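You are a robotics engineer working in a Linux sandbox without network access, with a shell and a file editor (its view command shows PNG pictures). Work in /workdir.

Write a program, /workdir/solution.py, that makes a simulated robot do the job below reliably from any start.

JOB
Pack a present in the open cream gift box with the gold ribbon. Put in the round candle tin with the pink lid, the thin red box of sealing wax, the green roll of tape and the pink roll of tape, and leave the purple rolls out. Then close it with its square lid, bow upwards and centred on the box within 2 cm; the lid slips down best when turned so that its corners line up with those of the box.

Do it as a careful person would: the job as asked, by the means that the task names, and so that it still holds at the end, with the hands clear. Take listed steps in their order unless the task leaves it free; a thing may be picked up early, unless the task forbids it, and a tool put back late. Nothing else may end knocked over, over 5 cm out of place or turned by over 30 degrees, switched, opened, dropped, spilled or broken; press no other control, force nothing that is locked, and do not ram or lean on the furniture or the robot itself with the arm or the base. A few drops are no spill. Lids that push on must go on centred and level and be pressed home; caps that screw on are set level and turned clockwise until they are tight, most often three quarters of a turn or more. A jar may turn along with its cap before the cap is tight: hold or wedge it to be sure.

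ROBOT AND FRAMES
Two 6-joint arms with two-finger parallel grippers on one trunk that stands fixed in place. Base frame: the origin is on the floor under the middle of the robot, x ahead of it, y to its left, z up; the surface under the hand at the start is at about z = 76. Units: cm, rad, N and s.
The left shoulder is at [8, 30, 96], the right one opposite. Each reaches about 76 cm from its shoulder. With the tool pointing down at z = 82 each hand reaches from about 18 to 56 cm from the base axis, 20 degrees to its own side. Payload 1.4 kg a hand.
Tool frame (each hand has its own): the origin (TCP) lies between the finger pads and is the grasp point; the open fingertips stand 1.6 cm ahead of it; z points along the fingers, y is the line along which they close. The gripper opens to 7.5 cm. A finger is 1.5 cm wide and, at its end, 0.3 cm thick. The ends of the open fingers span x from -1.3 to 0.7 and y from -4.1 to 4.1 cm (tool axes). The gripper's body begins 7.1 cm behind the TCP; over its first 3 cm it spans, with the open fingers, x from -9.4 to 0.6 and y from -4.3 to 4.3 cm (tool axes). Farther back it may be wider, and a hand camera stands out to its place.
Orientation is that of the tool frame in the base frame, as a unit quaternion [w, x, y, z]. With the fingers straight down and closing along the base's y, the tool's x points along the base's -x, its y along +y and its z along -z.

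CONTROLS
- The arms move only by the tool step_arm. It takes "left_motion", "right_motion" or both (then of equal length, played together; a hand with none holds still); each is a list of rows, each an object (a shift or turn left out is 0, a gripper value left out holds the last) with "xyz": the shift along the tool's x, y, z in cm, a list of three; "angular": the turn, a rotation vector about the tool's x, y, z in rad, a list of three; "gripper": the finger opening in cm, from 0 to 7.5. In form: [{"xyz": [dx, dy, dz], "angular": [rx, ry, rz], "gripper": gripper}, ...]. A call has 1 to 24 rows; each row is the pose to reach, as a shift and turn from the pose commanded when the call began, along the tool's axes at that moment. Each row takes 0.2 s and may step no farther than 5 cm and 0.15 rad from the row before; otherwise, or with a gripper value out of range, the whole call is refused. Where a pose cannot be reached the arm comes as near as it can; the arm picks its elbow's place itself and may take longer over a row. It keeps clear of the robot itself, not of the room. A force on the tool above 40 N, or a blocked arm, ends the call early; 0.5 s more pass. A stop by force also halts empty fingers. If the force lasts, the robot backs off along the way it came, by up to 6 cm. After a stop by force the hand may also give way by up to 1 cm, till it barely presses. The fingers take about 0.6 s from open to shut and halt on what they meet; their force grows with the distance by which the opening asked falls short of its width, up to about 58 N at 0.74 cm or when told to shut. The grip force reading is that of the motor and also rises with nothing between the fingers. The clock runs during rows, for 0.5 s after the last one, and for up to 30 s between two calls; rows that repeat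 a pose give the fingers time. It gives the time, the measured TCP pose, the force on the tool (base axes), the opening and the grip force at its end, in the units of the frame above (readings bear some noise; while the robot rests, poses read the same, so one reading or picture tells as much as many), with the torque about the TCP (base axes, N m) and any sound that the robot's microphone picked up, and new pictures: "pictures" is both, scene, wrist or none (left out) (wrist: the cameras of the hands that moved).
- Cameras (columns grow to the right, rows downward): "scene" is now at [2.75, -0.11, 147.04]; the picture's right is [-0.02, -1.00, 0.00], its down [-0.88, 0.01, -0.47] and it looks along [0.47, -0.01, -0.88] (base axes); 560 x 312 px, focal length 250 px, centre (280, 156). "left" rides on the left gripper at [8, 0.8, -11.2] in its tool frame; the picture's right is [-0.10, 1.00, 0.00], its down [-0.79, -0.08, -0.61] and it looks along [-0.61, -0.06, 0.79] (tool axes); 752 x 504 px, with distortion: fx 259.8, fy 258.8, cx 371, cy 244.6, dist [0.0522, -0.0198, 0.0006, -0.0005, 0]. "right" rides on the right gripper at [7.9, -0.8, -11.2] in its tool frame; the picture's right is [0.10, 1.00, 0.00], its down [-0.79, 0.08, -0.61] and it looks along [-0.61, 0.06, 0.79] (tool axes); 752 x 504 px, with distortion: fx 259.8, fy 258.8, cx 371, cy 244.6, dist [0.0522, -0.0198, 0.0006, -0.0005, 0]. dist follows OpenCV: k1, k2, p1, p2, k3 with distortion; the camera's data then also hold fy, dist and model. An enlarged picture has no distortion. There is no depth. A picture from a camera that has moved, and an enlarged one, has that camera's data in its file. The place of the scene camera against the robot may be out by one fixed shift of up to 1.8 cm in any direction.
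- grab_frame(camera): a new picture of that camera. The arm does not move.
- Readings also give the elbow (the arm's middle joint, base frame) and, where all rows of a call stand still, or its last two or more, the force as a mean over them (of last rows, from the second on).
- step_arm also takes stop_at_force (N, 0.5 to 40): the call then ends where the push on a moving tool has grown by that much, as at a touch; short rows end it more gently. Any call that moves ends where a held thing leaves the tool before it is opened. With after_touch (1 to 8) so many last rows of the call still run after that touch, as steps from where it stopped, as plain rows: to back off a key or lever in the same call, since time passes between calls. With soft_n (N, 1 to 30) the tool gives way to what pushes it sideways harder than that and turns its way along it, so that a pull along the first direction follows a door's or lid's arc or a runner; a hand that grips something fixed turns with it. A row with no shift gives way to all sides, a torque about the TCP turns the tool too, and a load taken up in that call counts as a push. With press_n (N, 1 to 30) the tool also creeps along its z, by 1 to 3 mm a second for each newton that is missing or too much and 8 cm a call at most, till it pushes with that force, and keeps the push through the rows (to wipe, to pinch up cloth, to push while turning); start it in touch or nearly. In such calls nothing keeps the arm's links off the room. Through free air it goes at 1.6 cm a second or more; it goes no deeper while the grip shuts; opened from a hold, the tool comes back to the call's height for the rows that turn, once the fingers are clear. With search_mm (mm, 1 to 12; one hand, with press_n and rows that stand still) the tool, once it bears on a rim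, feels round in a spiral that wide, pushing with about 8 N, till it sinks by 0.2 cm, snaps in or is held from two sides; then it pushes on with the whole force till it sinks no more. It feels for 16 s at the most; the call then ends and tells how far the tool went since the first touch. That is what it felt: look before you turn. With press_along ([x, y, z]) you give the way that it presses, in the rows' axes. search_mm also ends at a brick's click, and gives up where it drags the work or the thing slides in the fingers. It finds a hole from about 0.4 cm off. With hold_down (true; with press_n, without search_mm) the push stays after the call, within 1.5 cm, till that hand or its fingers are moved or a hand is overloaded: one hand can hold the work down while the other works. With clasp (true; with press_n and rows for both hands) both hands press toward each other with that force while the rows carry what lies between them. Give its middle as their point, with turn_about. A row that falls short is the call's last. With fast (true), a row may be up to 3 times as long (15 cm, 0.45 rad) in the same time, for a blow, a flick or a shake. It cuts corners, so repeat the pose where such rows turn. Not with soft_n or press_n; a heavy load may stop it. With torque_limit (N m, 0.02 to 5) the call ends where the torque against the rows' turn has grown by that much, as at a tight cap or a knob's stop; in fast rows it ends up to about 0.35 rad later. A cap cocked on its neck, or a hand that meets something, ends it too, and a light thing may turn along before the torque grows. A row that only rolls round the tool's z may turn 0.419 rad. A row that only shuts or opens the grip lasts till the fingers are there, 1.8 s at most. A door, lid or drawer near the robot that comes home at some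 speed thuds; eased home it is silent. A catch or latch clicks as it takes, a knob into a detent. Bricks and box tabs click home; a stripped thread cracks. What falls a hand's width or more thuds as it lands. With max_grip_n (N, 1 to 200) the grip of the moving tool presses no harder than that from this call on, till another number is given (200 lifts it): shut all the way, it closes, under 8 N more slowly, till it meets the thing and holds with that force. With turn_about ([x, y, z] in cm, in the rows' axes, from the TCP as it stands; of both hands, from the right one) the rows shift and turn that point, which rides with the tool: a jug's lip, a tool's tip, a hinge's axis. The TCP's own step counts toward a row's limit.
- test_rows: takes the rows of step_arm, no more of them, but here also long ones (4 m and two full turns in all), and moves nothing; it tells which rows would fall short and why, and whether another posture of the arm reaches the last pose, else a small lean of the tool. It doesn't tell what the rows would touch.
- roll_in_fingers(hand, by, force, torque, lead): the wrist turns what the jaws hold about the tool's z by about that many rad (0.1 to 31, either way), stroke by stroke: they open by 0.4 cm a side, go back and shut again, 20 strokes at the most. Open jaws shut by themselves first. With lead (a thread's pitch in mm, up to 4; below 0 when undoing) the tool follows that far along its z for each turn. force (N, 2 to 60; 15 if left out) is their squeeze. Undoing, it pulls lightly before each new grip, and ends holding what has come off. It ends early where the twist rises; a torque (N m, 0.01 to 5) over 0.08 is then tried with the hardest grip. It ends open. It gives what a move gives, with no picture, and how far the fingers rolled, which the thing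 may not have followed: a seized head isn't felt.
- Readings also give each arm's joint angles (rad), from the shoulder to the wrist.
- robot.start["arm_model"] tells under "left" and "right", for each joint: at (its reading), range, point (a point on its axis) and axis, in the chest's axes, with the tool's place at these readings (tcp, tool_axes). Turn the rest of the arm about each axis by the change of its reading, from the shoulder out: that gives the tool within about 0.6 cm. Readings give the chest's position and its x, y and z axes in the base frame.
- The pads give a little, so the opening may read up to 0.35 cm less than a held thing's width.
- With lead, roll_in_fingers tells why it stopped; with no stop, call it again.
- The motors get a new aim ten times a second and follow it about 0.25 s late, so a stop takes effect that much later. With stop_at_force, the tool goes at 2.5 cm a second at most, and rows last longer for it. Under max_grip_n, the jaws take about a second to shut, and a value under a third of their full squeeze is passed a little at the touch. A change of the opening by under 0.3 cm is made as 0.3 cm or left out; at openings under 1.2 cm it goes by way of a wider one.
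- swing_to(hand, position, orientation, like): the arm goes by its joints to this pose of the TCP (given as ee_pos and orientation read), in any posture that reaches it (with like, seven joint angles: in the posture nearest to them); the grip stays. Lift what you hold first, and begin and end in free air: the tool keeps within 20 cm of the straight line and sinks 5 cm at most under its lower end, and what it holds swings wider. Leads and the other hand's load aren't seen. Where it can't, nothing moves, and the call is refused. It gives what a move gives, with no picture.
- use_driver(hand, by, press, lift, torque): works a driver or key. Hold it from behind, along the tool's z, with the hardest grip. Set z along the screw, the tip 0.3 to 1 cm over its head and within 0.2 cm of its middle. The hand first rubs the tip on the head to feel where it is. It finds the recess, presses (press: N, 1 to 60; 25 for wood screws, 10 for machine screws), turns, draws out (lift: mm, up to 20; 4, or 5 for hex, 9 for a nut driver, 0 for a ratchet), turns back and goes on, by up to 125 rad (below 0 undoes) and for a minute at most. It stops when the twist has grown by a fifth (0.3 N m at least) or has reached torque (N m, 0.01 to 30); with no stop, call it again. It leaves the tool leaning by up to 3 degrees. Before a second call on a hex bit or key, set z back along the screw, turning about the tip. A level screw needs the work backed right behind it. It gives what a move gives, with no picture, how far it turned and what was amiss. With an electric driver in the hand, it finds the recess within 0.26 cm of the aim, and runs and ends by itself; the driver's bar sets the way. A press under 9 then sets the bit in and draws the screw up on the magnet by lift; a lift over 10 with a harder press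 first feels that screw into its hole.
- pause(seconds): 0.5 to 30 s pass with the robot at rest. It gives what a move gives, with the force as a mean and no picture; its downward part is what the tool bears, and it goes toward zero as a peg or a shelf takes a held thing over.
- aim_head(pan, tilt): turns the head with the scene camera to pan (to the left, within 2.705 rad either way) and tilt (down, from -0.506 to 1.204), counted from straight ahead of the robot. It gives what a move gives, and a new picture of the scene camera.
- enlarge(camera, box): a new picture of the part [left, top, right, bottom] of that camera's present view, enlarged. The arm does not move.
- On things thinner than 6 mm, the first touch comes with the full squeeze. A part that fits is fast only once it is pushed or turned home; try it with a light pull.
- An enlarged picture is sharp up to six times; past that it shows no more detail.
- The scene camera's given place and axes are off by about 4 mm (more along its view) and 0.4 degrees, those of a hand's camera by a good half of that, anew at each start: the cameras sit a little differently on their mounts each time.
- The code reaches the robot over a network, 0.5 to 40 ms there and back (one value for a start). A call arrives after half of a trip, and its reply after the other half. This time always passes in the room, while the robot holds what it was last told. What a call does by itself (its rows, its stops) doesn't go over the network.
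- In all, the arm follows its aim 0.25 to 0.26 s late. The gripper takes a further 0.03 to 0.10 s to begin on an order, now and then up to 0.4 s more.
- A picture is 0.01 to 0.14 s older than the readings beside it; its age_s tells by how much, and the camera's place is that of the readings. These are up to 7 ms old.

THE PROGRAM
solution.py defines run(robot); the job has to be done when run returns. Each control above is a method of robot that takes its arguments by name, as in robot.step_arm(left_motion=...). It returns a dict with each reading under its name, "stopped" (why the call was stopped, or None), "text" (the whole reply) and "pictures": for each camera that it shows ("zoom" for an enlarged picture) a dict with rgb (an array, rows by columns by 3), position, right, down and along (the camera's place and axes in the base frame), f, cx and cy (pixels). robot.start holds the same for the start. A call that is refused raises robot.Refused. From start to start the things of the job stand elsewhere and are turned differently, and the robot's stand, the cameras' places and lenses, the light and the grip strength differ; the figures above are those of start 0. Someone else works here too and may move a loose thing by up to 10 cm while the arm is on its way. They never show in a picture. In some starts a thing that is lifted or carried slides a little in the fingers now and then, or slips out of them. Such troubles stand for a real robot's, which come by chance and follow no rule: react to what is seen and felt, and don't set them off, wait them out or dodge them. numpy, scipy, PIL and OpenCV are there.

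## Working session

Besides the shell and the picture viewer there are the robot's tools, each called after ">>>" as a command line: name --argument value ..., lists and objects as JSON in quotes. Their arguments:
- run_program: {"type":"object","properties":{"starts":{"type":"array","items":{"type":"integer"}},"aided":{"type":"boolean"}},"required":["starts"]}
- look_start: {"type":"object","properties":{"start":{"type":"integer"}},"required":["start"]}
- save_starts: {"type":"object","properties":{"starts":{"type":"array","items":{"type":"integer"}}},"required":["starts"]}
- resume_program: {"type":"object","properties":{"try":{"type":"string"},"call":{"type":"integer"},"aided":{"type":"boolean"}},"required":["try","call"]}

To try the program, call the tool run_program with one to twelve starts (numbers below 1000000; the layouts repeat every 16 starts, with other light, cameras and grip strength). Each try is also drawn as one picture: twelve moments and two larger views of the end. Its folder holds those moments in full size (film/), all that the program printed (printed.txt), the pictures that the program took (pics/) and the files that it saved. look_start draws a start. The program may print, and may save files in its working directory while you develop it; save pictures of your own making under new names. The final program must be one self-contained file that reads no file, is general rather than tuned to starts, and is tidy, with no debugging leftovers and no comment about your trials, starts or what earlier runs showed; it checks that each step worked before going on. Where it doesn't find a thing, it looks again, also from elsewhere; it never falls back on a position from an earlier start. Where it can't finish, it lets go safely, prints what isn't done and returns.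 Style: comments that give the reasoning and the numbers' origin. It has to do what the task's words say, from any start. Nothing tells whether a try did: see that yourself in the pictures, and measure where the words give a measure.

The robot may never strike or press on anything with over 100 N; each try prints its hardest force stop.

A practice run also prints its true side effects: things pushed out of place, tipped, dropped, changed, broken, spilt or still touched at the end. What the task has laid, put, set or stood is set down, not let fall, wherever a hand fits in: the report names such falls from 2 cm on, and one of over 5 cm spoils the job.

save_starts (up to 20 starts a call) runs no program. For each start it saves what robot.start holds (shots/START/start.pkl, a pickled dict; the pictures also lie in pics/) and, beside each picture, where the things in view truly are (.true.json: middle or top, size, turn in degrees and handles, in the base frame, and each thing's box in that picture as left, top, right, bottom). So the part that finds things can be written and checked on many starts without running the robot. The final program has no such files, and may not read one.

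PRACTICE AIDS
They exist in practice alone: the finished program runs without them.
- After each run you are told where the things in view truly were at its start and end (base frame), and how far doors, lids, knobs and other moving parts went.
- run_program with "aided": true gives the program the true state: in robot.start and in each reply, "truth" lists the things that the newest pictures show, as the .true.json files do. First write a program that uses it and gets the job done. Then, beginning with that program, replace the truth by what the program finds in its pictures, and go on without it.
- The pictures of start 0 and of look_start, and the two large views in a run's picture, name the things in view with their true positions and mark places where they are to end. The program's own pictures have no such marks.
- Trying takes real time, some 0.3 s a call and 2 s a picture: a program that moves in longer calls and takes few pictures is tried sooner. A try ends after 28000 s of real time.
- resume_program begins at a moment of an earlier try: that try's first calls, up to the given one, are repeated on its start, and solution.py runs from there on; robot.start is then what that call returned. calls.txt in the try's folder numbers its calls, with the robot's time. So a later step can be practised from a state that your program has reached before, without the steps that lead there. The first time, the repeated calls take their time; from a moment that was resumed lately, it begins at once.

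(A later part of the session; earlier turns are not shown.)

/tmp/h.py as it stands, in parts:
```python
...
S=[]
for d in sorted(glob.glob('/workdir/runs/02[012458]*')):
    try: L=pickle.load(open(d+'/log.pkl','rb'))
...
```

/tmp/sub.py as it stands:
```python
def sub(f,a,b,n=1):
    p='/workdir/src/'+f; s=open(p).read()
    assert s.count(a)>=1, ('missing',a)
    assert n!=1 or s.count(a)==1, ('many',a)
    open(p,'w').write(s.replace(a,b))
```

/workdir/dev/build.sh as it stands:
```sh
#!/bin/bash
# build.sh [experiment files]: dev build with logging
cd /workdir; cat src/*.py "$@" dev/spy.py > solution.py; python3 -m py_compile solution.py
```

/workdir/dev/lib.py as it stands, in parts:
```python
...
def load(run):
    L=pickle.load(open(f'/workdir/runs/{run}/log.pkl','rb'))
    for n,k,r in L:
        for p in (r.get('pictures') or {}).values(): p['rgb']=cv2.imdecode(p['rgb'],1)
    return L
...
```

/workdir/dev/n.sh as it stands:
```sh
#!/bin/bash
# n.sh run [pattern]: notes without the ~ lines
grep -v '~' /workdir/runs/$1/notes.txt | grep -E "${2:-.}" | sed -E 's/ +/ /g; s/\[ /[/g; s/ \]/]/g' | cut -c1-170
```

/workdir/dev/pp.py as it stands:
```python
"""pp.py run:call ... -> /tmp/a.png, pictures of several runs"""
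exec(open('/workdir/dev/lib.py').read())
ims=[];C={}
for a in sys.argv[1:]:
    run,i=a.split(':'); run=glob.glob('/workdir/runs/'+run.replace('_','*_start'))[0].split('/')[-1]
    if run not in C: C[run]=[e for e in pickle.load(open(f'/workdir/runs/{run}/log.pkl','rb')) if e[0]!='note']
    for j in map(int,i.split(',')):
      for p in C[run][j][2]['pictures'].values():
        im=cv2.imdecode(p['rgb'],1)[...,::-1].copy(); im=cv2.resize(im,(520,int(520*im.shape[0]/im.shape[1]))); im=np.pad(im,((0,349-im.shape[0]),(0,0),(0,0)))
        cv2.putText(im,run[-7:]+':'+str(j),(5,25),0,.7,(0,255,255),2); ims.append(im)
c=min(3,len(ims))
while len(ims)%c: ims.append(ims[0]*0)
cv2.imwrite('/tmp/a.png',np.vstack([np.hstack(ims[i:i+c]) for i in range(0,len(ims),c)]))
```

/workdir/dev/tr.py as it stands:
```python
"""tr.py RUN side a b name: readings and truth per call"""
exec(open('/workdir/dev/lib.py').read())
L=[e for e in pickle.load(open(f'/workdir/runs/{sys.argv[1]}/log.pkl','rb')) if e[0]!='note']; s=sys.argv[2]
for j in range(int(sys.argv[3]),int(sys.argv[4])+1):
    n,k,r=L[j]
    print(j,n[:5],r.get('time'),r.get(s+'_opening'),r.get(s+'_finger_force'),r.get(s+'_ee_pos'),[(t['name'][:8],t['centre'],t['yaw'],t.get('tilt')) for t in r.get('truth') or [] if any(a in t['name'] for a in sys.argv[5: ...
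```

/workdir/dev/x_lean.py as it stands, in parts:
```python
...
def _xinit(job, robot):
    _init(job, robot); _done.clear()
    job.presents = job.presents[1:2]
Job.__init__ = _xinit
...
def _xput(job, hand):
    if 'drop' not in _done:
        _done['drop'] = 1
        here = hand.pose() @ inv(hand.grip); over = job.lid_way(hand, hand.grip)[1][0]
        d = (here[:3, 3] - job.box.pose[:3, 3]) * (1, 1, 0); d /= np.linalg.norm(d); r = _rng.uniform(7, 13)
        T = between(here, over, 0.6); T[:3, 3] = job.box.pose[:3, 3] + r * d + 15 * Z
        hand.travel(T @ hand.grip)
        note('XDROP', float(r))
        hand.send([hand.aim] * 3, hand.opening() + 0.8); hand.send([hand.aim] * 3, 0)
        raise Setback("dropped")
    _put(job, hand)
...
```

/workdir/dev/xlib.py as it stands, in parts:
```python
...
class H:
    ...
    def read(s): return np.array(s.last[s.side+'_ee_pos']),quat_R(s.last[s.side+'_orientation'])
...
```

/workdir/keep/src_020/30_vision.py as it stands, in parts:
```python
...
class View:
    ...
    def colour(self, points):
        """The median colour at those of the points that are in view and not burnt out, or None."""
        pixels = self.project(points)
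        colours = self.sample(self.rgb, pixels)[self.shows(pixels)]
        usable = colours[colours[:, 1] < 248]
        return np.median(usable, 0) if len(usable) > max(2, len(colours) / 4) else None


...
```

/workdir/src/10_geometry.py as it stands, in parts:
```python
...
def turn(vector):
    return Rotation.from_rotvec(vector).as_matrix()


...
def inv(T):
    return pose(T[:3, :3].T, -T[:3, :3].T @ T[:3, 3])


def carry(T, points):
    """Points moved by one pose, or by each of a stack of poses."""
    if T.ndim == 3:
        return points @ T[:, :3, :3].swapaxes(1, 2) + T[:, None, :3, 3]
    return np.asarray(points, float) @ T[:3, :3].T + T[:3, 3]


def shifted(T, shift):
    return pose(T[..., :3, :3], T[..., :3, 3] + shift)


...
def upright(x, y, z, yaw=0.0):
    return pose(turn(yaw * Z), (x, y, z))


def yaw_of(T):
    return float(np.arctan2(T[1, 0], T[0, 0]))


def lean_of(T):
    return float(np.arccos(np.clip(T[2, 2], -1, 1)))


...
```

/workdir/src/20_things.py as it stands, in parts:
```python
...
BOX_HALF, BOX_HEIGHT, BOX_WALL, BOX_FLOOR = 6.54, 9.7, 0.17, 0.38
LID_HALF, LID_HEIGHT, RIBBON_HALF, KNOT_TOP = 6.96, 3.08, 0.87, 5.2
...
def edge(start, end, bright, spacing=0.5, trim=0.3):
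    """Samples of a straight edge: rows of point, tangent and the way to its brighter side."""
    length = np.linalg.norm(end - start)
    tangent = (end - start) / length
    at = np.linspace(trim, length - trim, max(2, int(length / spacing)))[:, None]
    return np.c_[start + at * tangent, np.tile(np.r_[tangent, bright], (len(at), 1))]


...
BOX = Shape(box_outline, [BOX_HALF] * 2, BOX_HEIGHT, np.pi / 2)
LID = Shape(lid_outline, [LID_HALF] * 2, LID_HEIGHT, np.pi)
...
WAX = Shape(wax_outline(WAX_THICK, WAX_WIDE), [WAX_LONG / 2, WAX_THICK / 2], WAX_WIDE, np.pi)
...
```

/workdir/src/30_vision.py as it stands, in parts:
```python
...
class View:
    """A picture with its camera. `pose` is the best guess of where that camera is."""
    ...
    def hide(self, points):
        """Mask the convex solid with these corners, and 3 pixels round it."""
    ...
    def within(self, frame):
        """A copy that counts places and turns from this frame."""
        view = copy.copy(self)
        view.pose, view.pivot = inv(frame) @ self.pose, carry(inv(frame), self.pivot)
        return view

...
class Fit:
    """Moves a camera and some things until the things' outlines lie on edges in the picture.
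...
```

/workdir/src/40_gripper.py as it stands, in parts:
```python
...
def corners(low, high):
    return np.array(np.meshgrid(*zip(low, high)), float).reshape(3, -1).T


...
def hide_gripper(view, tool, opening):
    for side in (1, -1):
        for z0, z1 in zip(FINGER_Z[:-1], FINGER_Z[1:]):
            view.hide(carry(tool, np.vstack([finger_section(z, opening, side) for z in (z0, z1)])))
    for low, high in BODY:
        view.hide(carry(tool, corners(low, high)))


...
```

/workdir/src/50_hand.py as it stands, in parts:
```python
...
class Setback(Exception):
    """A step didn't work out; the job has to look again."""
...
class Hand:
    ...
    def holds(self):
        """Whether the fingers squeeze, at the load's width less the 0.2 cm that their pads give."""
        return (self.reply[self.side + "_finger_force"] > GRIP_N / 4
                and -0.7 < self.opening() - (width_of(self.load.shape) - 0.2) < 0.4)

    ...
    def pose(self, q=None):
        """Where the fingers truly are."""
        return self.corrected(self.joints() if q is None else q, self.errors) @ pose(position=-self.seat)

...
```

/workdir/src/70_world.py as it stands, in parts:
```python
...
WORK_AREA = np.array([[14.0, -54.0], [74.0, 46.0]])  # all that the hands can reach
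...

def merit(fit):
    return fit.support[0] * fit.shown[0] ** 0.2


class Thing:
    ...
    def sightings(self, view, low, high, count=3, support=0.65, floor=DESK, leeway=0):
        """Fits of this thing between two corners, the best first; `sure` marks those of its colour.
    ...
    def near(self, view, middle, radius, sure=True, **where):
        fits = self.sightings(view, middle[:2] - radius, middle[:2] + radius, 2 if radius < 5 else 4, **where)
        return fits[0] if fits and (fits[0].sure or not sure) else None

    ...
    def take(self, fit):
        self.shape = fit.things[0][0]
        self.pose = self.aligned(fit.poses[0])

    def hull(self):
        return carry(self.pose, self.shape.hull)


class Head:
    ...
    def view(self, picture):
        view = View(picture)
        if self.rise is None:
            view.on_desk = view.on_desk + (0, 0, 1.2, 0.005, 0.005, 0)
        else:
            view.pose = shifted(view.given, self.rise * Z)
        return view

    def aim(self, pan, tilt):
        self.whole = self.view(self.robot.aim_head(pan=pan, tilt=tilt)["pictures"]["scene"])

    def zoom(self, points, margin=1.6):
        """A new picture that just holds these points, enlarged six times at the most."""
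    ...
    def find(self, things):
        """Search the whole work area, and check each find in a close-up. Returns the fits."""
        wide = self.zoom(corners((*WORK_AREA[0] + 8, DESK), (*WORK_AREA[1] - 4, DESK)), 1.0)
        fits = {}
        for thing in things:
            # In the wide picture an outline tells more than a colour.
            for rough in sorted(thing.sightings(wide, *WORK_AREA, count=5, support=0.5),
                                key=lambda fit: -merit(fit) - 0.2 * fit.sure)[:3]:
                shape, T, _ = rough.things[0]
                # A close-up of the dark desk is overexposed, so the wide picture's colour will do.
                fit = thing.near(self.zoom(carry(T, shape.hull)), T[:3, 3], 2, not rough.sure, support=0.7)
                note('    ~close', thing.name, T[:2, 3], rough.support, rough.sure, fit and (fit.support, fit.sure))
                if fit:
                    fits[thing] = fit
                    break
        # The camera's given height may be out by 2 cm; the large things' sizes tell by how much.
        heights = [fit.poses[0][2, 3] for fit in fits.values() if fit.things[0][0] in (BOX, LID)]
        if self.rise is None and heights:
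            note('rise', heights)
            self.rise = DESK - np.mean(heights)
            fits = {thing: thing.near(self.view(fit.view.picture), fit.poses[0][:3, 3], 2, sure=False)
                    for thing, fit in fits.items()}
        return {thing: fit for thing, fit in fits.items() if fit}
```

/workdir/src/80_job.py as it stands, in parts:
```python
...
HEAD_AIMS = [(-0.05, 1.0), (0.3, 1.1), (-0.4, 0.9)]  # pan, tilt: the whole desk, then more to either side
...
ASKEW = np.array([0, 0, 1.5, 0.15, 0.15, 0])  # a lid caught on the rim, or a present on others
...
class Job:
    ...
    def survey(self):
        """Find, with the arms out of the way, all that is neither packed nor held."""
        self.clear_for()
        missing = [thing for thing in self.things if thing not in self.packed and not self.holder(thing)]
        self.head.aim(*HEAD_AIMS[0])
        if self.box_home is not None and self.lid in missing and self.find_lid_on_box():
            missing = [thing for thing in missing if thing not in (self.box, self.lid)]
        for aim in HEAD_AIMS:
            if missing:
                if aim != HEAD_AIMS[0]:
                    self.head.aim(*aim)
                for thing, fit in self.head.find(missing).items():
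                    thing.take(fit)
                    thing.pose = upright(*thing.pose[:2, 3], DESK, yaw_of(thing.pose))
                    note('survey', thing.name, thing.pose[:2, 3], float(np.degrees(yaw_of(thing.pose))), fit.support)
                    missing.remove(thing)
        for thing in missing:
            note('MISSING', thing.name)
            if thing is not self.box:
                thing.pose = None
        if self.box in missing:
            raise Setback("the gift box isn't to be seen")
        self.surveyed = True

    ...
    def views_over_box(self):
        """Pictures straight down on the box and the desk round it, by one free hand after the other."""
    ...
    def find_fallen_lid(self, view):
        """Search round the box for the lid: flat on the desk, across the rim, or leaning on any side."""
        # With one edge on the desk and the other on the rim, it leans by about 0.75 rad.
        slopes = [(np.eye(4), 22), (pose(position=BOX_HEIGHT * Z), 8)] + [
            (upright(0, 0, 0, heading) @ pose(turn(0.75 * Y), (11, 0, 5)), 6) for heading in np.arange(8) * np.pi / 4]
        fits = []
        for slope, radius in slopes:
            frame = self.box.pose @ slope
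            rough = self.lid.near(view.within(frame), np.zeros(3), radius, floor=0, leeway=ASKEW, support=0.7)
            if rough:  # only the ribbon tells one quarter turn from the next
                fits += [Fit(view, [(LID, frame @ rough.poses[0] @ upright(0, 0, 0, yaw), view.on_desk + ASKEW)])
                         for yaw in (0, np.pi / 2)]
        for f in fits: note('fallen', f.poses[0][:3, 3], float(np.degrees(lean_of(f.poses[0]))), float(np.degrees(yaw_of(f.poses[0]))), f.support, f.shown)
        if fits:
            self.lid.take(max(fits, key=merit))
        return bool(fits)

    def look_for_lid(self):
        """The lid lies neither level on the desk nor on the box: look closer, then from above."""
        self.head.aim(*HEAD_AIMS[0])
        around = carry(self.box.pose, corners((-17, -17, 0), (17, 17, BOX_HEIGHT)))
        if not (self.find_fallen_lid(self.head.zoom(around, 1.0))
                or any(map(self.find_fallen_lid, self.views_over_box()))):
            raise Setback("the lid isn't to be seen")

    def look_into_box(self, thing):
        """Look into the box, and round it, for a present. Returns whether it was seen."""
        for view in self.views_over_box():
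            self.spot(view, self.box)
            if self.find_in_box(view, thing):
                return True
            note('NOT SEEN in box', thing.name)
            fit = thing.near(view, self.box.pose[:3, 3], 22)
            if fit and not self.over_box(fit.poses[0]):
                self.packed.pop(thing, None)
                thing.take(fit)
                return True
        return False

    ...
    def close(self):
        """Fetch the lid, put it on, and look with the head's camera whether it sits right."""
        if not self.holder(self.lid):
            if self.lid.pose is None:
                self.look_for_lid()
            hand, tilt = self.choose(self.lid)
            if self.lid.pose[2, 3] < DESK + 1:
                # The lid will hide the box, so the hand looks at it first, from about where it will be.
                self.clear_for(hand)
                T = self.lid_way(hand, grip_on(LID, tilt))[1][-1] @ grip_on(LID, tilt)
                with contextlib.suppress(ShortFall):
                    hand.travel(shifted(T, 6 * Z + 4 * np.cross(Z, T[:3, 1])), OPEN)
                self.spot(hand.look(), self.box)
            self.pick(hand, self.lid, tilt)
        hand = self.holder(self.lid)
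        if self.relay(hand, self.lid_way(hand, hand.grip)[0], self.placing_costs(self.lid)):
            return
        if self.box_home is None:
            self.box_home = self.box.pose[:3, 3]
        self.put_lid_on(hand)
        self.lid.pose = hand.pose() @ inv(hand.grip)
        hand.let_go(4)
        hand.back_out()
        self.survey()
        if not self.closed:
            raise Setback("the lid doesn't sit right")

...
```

View /tmp/a.png

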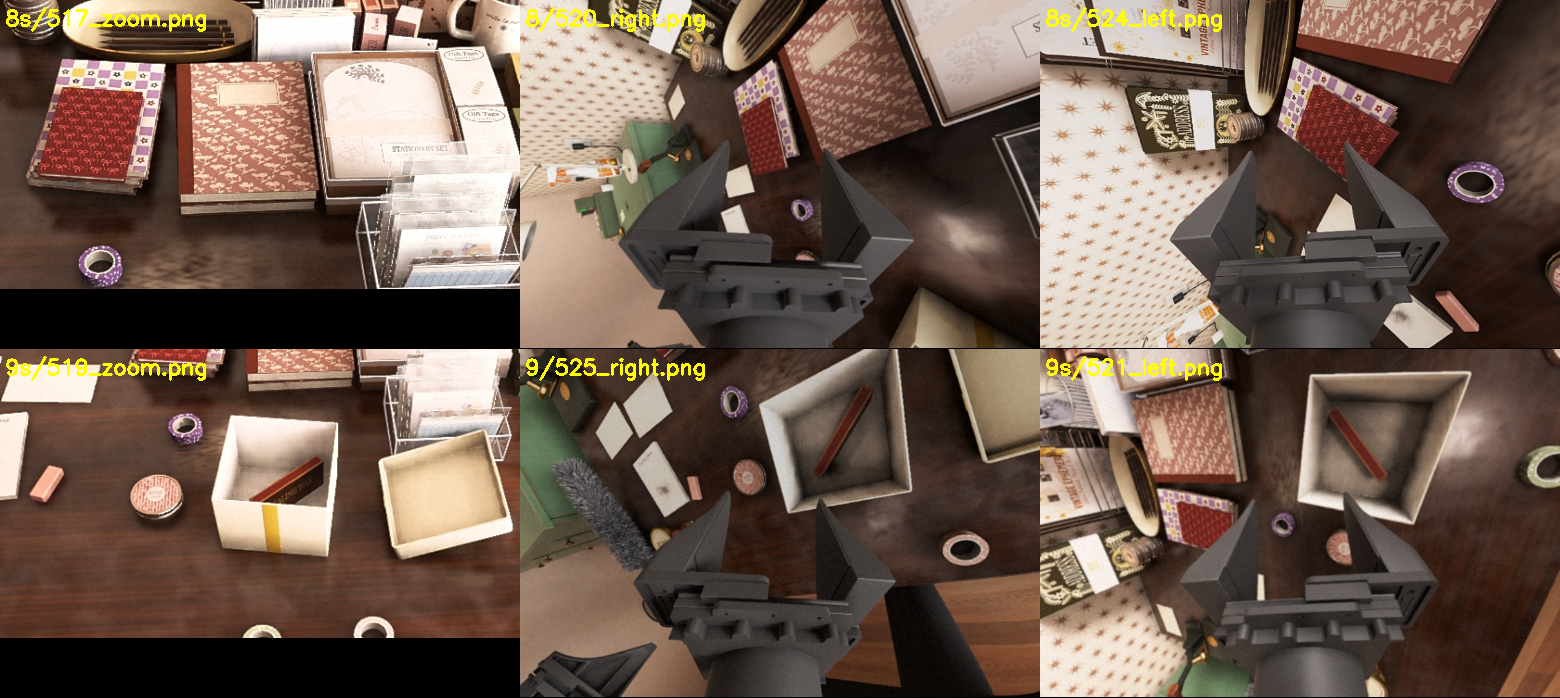

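```bash
cd /workdir; dev/n.sh 029_start8 "survey gift|MISSING" | head -9 | tr '\n' ';'; echo; grep "close gift" runs/029_start8/notes.txt | sed -n 4,12p | cut -c1-150; python3 dev/pp.py 029_8:184,188,199 029_5:188,192 029_3:176 2>&1 | tail -2; python3 dev/tr.py 029_start8 right 188 188 'box lid' 'gift' | cut -c1-200;  python3 dev/tr.py 029_start8 right 193 199 | cut -c1-200
```

```text
[11] survey gift box [37.74 -10.3] 52.6 [0.96];[64] survey gift box [37.74 -10.3] 52.6 [0.95];[118] survey gift box [37.74 -10.3] 52.52 [0.98];[144] survey gift box [37.74 -10.3] 52.57 [0.97];[172] survey gift box [37.76 -10.3] 52.61 [0.84];[182] MISSING lid;[213] survey gift box [37.65 -9.12] 52.75 [0.76];[223] MISSING lid;[251] survey gift box [75.02 -6.77] 89.51 [0.84];
[140]     ~close gift box [ 37.75 -10.17] [0.98] True (array([0.9742268]), True)
[166]     ~close gift box [ 37.7 -10.3] [0.85] True (array([0.83505155]), True)
[207]     ~close gift box [37.7 -9.1] [0.77] True (array([0.75773196]), True)
[245]     ~close gift box [74.6 -7.6] [0.83] True (array([0.83928571]), True)
[278]     ~close gift box [74.6 -7.6] [0.85] True (array([0.86309524]), True)
[306]     ~close gift box [75.2 -7.6] [0.86] True (array([0.86309524]), True)
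[339]     ~close gift box [74.6 -7.6] [0.83] True (array([0.83333333]), True)
[372]     ~close gift box [74.6 -7.6] [0.82] True (array([0.85119048]), True)
[400]     ~close gift box [74.6 -7.6] [0.86] True (array([0.85714286]), True)
188 grab_ None None None None [('gift box', [39.0, -10.4, 80.8], 53.0, 0), ('box lid', [38.7, -23.5, 82.8], 12.0, 45)] []
193 step_ 241.7 3.85 0.1 [39.19, -24.77, 85.8] [] []
194 step_ 242.4 3.85 0.2 [39.16, -24.43, 85.66] [] []
195 step_ 243.1 3.84 0.1 [39.19, -24.45, 85.61] [] []
196 step_ 243.8 3.84 0.1 [39.18, -24.51, 85.56] [] []
197 step_ 244.6 3.84 0.1 [39.21, -24.5, 85.53] [] []
198 step_ 248.3 0.0 6.5 [38.34, -24.27, 83.64] [] []
199 step_ 249.6 3.9 0.1 [38.34, -24.29, 83.64] [] []
```

View /tmp/a.png

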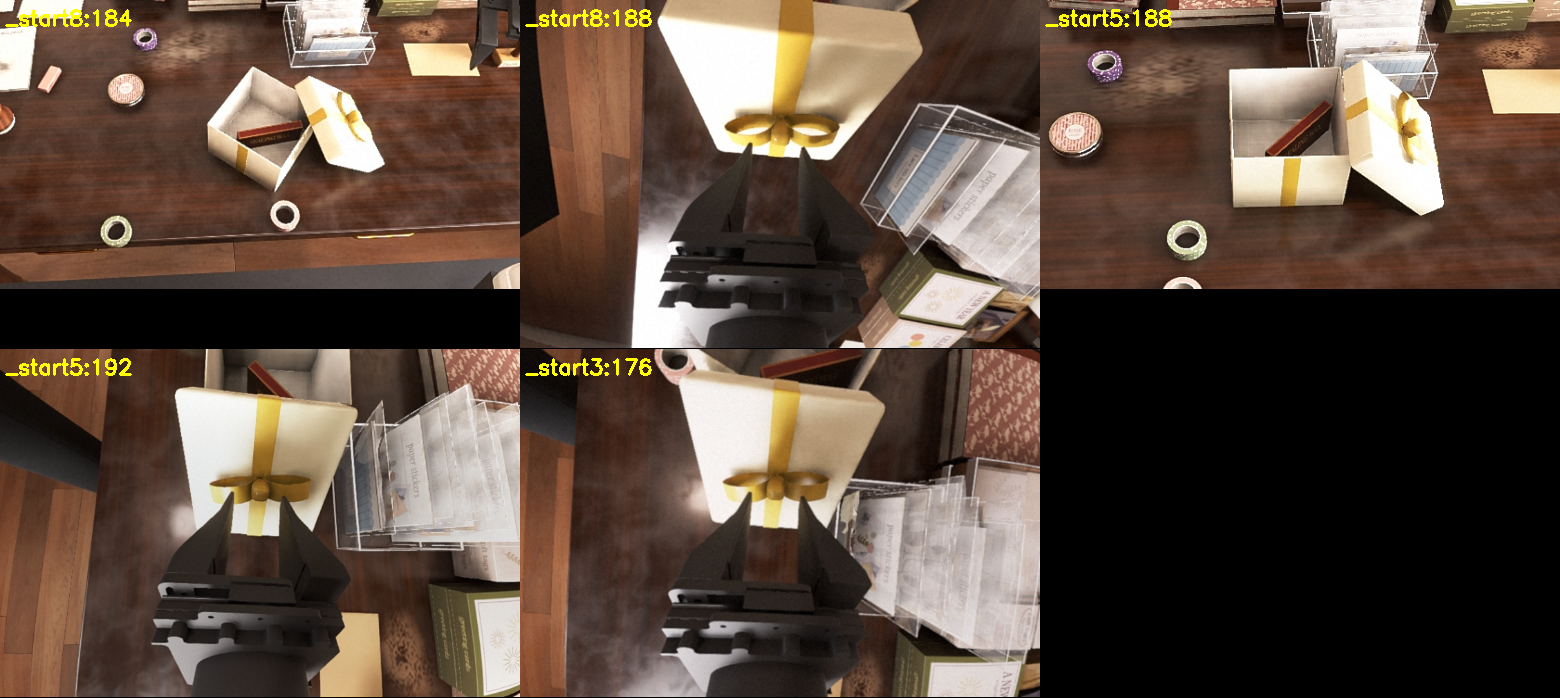

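```bash
cd /workdir; cat > /tmp/e.py <<'EOF'
import sys; sys.path.insert(0,'/tmp')
from sub import sub
sub('70_world.py','''def merit(fit):
''','''def along_ribbon(view, T):
    """A lid's pose, or the one a quarter turn on: the ribbon reaches the lid's edges, the bow doesn't."""
    ends = np.array([(x, y, LID_HEIGHT) for x in (-0.3, 0.3) for y in (-6.5, -6, -5.5, 5.5, 6, 6.5)])

    def gold(T):
        colours = view.colours(carry(T, ends)) + 5
        return np.sum(1 - colours[:, 2] / colours[:, 1]) / max(len(colours), 1)
    return max(T, T @ upright(0, 0, 0, np.pi / 2), key=gold)


def merit(fit):
''')
sub('70_world.py','''            # In the wide picture an outline tells more than a colour.
            for rough in sorted(thing.sightings(wide, *WORK_AREA, count=5, support=0.5),
''','''            # No colour tells the box from the stationery behind it, but it is moved by 10 cm at most.
            area = WORK_AREA if thing.judge or thing.pose is None else thing.pose[:2, 3] + [[-13], [13]]
            # In the wide picture an outline tells more than a colour.
            for rough in sorted(thing.sightings(wide, *area, count=5, support=0.5),
''')
s=open('/workdir/src/80_job.py').read()
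a=s.index('        fits = []\n        for slope, radius'); b=s.index('    def look_into_box')
s=s[:a]+'''        fits = []
        for slope, radius in slopes:
            frame = self.box.pose @ slope
            rough = self.lid.near(view.within(frame), np.zeros(3), radius, floor=0, leeway=ASKEW, support=0.7)
            if rough:
                fits.append(Fit(view, [(LID, along_ribbon(view, frame @ rough.poses[0]), view.on_desk + ASKEW)]))
        for f in fits: note('fallen', f.poses[0][:3, 3], float(np.degrees(lean_of(f.poses[0]))), float(np.degrees(yaw_of(f.poses[0]))), f.support, f.shown)
        if fits:
            self.lid.take(max(fits, key=merit))
            view.hide(self.lid.hull())
            box = self.box.near(view, self.box.pose[:3, 3], 6)  # the lid may have pushed it
            if box:
                self.box.take(box)
            note('  box by fallen lid', box and (box.poses[0][:3, 3], box.support, box.shown))
        return bool(fits)

'''+s[b:]
open('/workdir/src/80_job.py','w').write(s)
sub('80_job.py','''        if self.box in missing:
            raise''','''        if self.lid in missing and self.box.pose is not None:
            self.head.aim(*HEAD_AIMS[0])
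            around = carry(self.box.pose, corners((-17, -17, 0), (17, 17, BOX_HEIGHT)))
            if self.find_fallen_lid(self.head.zoom(around, 1.0)):
                missing = []
        if self.box in missing:
            raise''')
sub('80_job.py','''            if self.lid.pose is None:
                self.look_for_lid()
''','''            if self.lid.pose is None and not any(map(self.find_fallen_lid, self.views_over_box())):
                raise Setback("the lid isn't to be seen")
''')
EOF
python3 /tmp/e.py; cat > /tmp/f.py <<'EOF'
exec(open('/workdir/dev/lib.py').read())
def note(*a,**k):
    if a and ('fallen' in a[0]): print('   ',*[np.round(x,1) if isinstance(x,float) else x for x in a])
for run,calls in (('029_start8',(184,225)),('029_start5',(188,222,253)),('029_start3',(172,209))):
    L=[e for e in load(run) if e[0]!='note']
    for c in calls:
        r=L[c][2]; tr={t['name']:t for t in r['truth']}
        J=Job.__new__(Job); J.box=Thing('b',[BOX]); b=tr['gift box']; J.box.pose=upright(b['centre'][0]-1,b['centre'][1]-2,76,np.radians(b['yaw']))
        J.lid=Thing("lid", [LID], "gold", ribbon_colour)
        print(run,c,'true yaw',tr['box lid']['yaw'],b['centre']); J.find_fallen_lid(View(r['pictures']['zoom']))
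R=pickle.load(open('/tmp/holdfits.pkl','rb')); E=[]
for r in R:
    if r[2]!='sealing wax': continue
    est=max(r[5],key=lambda x:x[0])[3][2]
    if r[3]==0: first=est
    elif r[4] is not None: E.append((est-first+r[4][2],est+r[4][2]))
print(np.percentile(E,[0,2,10,50,90,98,100],axis=0).T)
EOF
python3 /tmp/f.py; for s in 3 4 5 8 9 12; do dev/n.sh 029_start$s "XSL|hold" | head -3 | awk '{printf "%s %s %s %s | ", $2,$3,$4,$5}'; echo; done
```

```text
029_start8 184 true yaw 12.0 [39.0, -10.4, 80.8]
    fallen [ 36.87 -21.46  81.69] 45.3 11.9 [0.79] [1.]
      box by fallen lid (array([ 37.94, -10.35,  76.13]), array([0.97]), array([0.78]))
029_start8 225 true yaw 5.0 [38.9, -9.2, 80.8]
    fallen [ 36.64 -19.19  81.76] 45.4 4.7 [0.8] [1.]
      box by fallen lid (array([37.86, -9.16, 76.12]), array([0.97]), array([0.74]))
029_start5 188 true yaw 176.0 [55.3, -7.7, 80.8]
    fallen [ 52.76 -19.95  81.89] 45.1 175.9 [0.74] [1.]
      box by fallen lid (array([54.86, -8.86, 76.22]), array([0.97]), array([0.83]))
029_start5 222 true yaw 167.0 [55.0, -7.3, 80.8]
    fallen [ 52.83 -17.41  82.08] 46.4 77.0 [0.8] [1.]
      box by fallen lid (array([54.6 , -8.45, 76.22]), array([1.]), array([0.73]))
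029_start5 253 true yaw 166.0 [55.4, -5.6, 80.8]
    fallen [ 53.07 -15.67  82.09] 46.4 76.1 [0.84] [1.]
      box by fallen lid (array([55.01, -6.73, 76.22]), array([0.99]), array([0.73]))
029_start3 172 true yaw 180.0 [53.2, -6.9, 80.8]
    fallen [ 50.03 -16.13  84.06] 47.7 0.6 [0.66] [1.]
      box by fallen lid (array([52.78, -6.89, 76.05]), array([0.99]), array([0.7]))
029_start3 209 true yaw 177.0 [53.3, -5.9, 80.8]
[[-0.92 -0.83 -0.61 -0.08  0.18  0.49  0.67]
 [-0.68 -0.47 -0.28 -0.12  0.11  0.56  0.84]]
hold -0.91 [-0.21 -0. | XSLIDE sealing wax 1.43 | hold 0.23 [-0.3 -0.01 | 
hold -0.3 [-0.34 -0.01 | XSLIDE sealing wax 1.49 | hold 0.75 [-0.36 -0.01 | 
hold 0.01 [-0.05 -0. | XSLIDE sealing wax 1.29 | hold 1.56 [-0.03 -0.01 | 
hold -0.12 [0.01 -0. | XSLIDE sealing wax 1.27 | hold 1.17 [0.07 -0.01 | 
hold -0.01 [-0.18 0. | XSLIDE sealing wax 1.48 | hold 1.59 [-0.23 0. | 
hold -0.09 [-0.13 -0. | XSLIDE sealing wax 1.49 | hold 1.38 [-0.32 -0. | 
```

```bash
cd /workdir; cat > /tmp/e.py <<'EOF'
s=open('/workdir/src/70_world.py').read()
a=s.index('def along_ribbon'); b=s.index('def merit')
s=s[:a]+'''def along_ribbon(view, T):
    """A lid's pose, or the one a quarter turn on: unlike the bow, the ribbon runs on over the lid's edge."""
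    def gold(T):  # at the edge nearer to the eye, on the top and down the wall
        near = np.sign(carry(inv(T), view.pose[:3, 3])[1])
        points = [(x, near * (LID_HALF - max(k, 0)), LID_HEIGHT + min(k, 0))
                  for x in (-0.3, 0.3) for k in (1.2, 0.6, -0.6, -1.2)]
        colours = view.colours(carry(T, points)) + 5
        return np.sum(1 - colours[:, 2] / colours[:, 1]) / max(len(colours), 1)
    return max(T, T @ upright(0, 0, 0, np.pi / 2), key=gold)


'''+s[b:]
open('/workdir/src/70_world.py','w').write(s)
EOF
python3 /tmp/e.py; sed -i "s/J.find_fallen_lid(View(r\['pictures'\]\['zoom'\]))/v=View(r['pictures']['zoom']); v.pose=shifted(v.pose,-Z*{'8':.6,'5':1.05,'3':1.}[run[-1]]); J.find_fallen_lid(v)/; /^R=pickle/,\$d" /tmp/f.py; python3 /tmp/f.py | grep -v "box by"; sed -i 's/02\[012458\]/02[0124589]/' /tmp/h.py; python3 /tmp/h.py >/dev/null; cat > /tmp/w.py <<'EOF'
exec(open('/workdir/dev/lib.py').read())
S=[s for s in pickle.load(open('/tmp/holds.pkl','rb')) if s['name']=='sealing wax']
for s in S:
    p=dict(s['p']); p['rgb']=cv2.imdecode(p['rgb'],1); v=View(p); v.pose=s['cam']; hide_gripper(v,np.eye(4),s['op']); s['v']=v
def run(first,later):
    E=[];X0=[]
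    for s in S:
        if s['k']>2: continue
        if s['k']==0:
            g=s['g0']; v=s['v'].within(inv(g))
            f=max((Fit(v,[(WAX,np.eye(4),np.array(first))],reach=r) for r in (.4,1.)),key=merit); base=f.poses[0]; X0.append(base[0,3])
        else:
            v=s['v'].within(inv(g))
            f=max((Fit(v,[(WAX,shifted(base,-d*Z),np.array(later))],reach=.6) for d in (0,.8,1.6)),key=merit)
            est=base[2,3]-f.poses[0][2,3]
            if s['e'] is not None:
                E.append(est+s['e'][2])
                if est>.7 or s['e'][2]<-.7: print('   ',s['run'],s['i'],round(est,2),round(-s['e'][2],2),f.support)
    print(first,later,len(E),np.percentile(E,[0,2,10,50,90,98,100]),'x0',np.percentile(X0,[0,50,100]))
run([.6,.1,.03,.03,.02,.05],[.03,.1,1,.03,.02,.05])
EOF
python3 /tmp/w.py
```

```text
029_start8 184 true yaw 12.0 [39.0, -10.4, 80.8]
    fallen [ 36.86 -21.45  81.12] 45.2 11.9 [0.79] [1.]
029_start8 225 true yaw 5.0 [38.9, -9.2, 80.8]
029_start5 188 true yaw 176.0 [55.3, -7.7, 80.8]
    fallen [ 52.73 -19.94  80.89] 45.2 176.0 [0.74] [1.]
029_start5 222 true yaw 167.0 [55.0, -7.3, 80.8]
    fallen [ 52.78 -17.39  81.1 ] 46.4 -12.5 [0.78] [1.]
029_start5 253 true yaw 166.0 [55.4, -5.6, 80.8]
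    fallen [ 53.07 -15.67  81.03] 46.4 166.5 [0.78] [1.]
029_start3 172 true yaw 180.0 [53.2, -6.9, 80.8]
    fallen [ 49.78 -16.01  83.47] 48.0 0.8 [0.64] [1.]
029_start3 209 true yaw 177.0 [53.3, -5.9, 80.8]
    025_start209 101 0.75 1.14 [0.93]
    029_start12 50 1.33 1.55 [1.]
    029_start3 50 0.92 1.17 [0.76]
    029_start3 52 1.5 1.83 [0.85]
    029_start4 52 0.71 1.09 [0.77]
    029_start4 54 0.61 0.91 [0.8]
    029_start5 50 1.14 1.08 [0.87]
    029_start8 51 1.21 1.08 [1.]
    029_start9 52 1.57 1.77 [0.93]
[0.6, 0.1, 0.03, 0.03, 0.02, 0.05] [0.03, 0.1, 1, 0.03, 0.02, 0.05] 108 [-0.49 -0.39 -0.27 -0.1   0.07  0.38  0.98] x0 [-0.18  0.17  0.54]
```

```bash
cd /workdir; cat > /tmp/e.py <<'EOF'
import sys; sys.path.insert(0,'/tmp')
from sub import sub
sub('80_job.py','''        # With one edge on the desk and the other on the rim, it leans by about 0.75 rad.
        slopes = [(np.eye(4), 22), (pose(position=BOX_HEIGHT * Z), 8)] + [
            (upright(0, 0, 0, heading) @ pose(turn(0.75 * Y), (11, 0, 5)), 6) for heading in np.arange(8) * np.pi / 4]
''','''        # With one edge on the desk and the other on the rim, it leans by asin(9.7 / 13.9) = 0.78 rad.
        leaning = pose(turn(0.78 * Y), (BOX_HALF + 5, 0, BOX_HEIGHT / 2))
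        slopes = [(np.eye(4), 22), (pose(position=BOX_HEIGHT * Z), 8)]
        slopes += [(upright(0, 0, 0, heading) @ leaning, 8) for heading in np.arange(16) * np.pi / 8]
''')
EOF
python3 /tmp/e.py; time python3 /tmp/f.py | grep -v "box by"; sed -i 's/r = _rng.uniform(7, 13)/r = _rng.uniform(9, 13)/; s/job.presents = job.presents\[1:2\]/job.presents = []/' dev/x_lean.py; dev/build.sh dev/x_lean.py
```

```text
029_start8 184 true yaw 12.0 [39.0, -10.4, 80.8]
    fallen [ 36.86 -21.45  81.11] 45.2 11.9 [0.79] [1.]
    fallen [ 36.83 -21.43  81.18] 45.3 11.9 [0.79] [1.]
029_start8 225 true yaw 5.0 [38.9, -9.2, 80.8]
029_start5 188 true yaw 176.0 [55.3, -7.7, 80.8]
    fallen [ 52.72 -19.94  80.9 ] 45.2 -4.0 [0.74] [1.]
    fallen [ 52.73 -19.94  80.89] 45.2 -4.0 [0.74] [1.]
029_start5 222 true yaw 167.0 [55.0, -7.3, 80.8]
    fallen [ 51.6  -16.88  83.26] 48.6 -12.2 [0.64] [1.]
029_start5 253 true yaw 166.0 [55.4, -5.6, 80.8]
    fallen [ 53.06 -15.66  81.04] 46.4 -13.5 [0.78] [1.]
029_start3 172 true yaw 180.0 [53.2, -6.9, 80.8]
    fallen [ 49.3  -15.79  84.35] 48.7 0.8 [0.65] [1.]
029_start3 209 true yaw 177.0 [53.3, -5.9, 80.8]
    fallen [ 48.25 -13.77  86.44] 50.7 -1.4 [0.68] [1.]
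real	0m12.537s
user	0m12.622s
sys	0m0.120s
```

```bash
cd /workdir && ls && wc -l src/*.py && cat dev/final.sh dev/build.sh && cat /tmp/f.py && cat dev/x_lean.py
```

```text
__pycache__
dev
keep
pics
runs
shots
solution.py
src
start0
tab.py
   24 src/00_head.py
  135 src/10_geometry.py
  123 src/20_things.py
  223 src/30_vision.py
   91 src/40_gripper.py
  241 src/50_hand.py
  187 src/60_plan.py
  178 src/70_world.py
  538 src/80_job.py
 1740 total
#!/bin/bash
# final.sh: the tidy build, without logging
cd /workdir; cat src/*.py | grep -vE '^\s*(for f in fits: )?note\(' > solution.py; python3 -m py_compile solution.py
#!/bin/bash
# build.sh [experiment files]: dev build with logging
cd /workdir; cat src/*.py "$@" dev/spy.py > solution.py; python3 -m py_compile solution.py
exec(open('/workdir/dev/lib.py').read())
def note(*a,**k):
    if a and ('fallen' in a[0]): print('   ',*[np.round(x,1) if isinstance(x,float) else x for x in a])
for run,calls in (('029_start8',(184,225)),('029_start5',(188,222,253)),('029_start3',(172,209))):
    L=[e for e in load(run) if e[0]!='note']
    for c in calls:
        r=L[c][2]; tr={t['name']:t for t in r['truth']}
        J=Job.__new__(Job); J.box=Thing('b',[BOX]); b=tr['gift box']; J.box.pose=upright(b['centre'][0]-1,b['centre'][1]-2,76,np.radians(b['yaw']))
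        J.lid=Thing("lid", [LID], "gold", ribbon_colour)
        print(run,c,'true yaw',tr['box lid']['yaw'],b['centre']); v=View(r['pictures']['zoom']); v.pose=shifted(v.pose,-Z*{'8':.6,'5':1.05,'3':1.}[run[-1]]); J.find_fallen_lid(v)

_rng = np.random.default_rng()
_done = {}
_init = Job.__init__
def _xinit(job, robot):
    _init(job, robot); _done.clear()
    job.presents = []
Job.__init__ = _xinit
_check = Job.check_hold
def _xcheck(job, hand):
    t = hand.load
    _done[t.name] = _done.get(t.name, 0) + 1
    r = _check(job, hand)
    if _done[t.name] == 1:  # a slide: the fingers take it 1.2 to 1.6 cm higher
        w = hand.opening(); up = _rng.uniform(1.2, 1.6)
        hand.send([hand.aim] * 3, w + 0.8); hand.glide(shifted(hand.pose(), up * Z), pace=0.5); hand.shut()
        note('XSLIDE', t.name, float(up), hand.opening())
    return r
Job.check_hold = _xcheck
_put = Job.put_lid_on
def _xput(job, hand):
    if 'drop' not in _done:
        _done['drop'] = 1
        here = hand.pose() @ inv(hand.grip); over = job.lid_way(hand, hand.grip)[1][0]
        d = (here[:3, 3] - job.box.pose[:3, 3]) * (1, 1, 0); d /= np.linalg.norm(d); r = _rng.uniform(9, 13)
        T = between(here, over, 0.6); T[:3, 3] = job.box.pose[:3, 3] + r * d + 15 * Z
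        hand.travel(T @ hand.grip)
        note('XDROP', float(r))
        hand.send([hand.aim] * 3, hand.opening() + 0.8); hand.send([hand.aim] * 3, 0)
        raise Setback("dropped")
    _put(job, hand)
Job.put_lid_on = _xput
```

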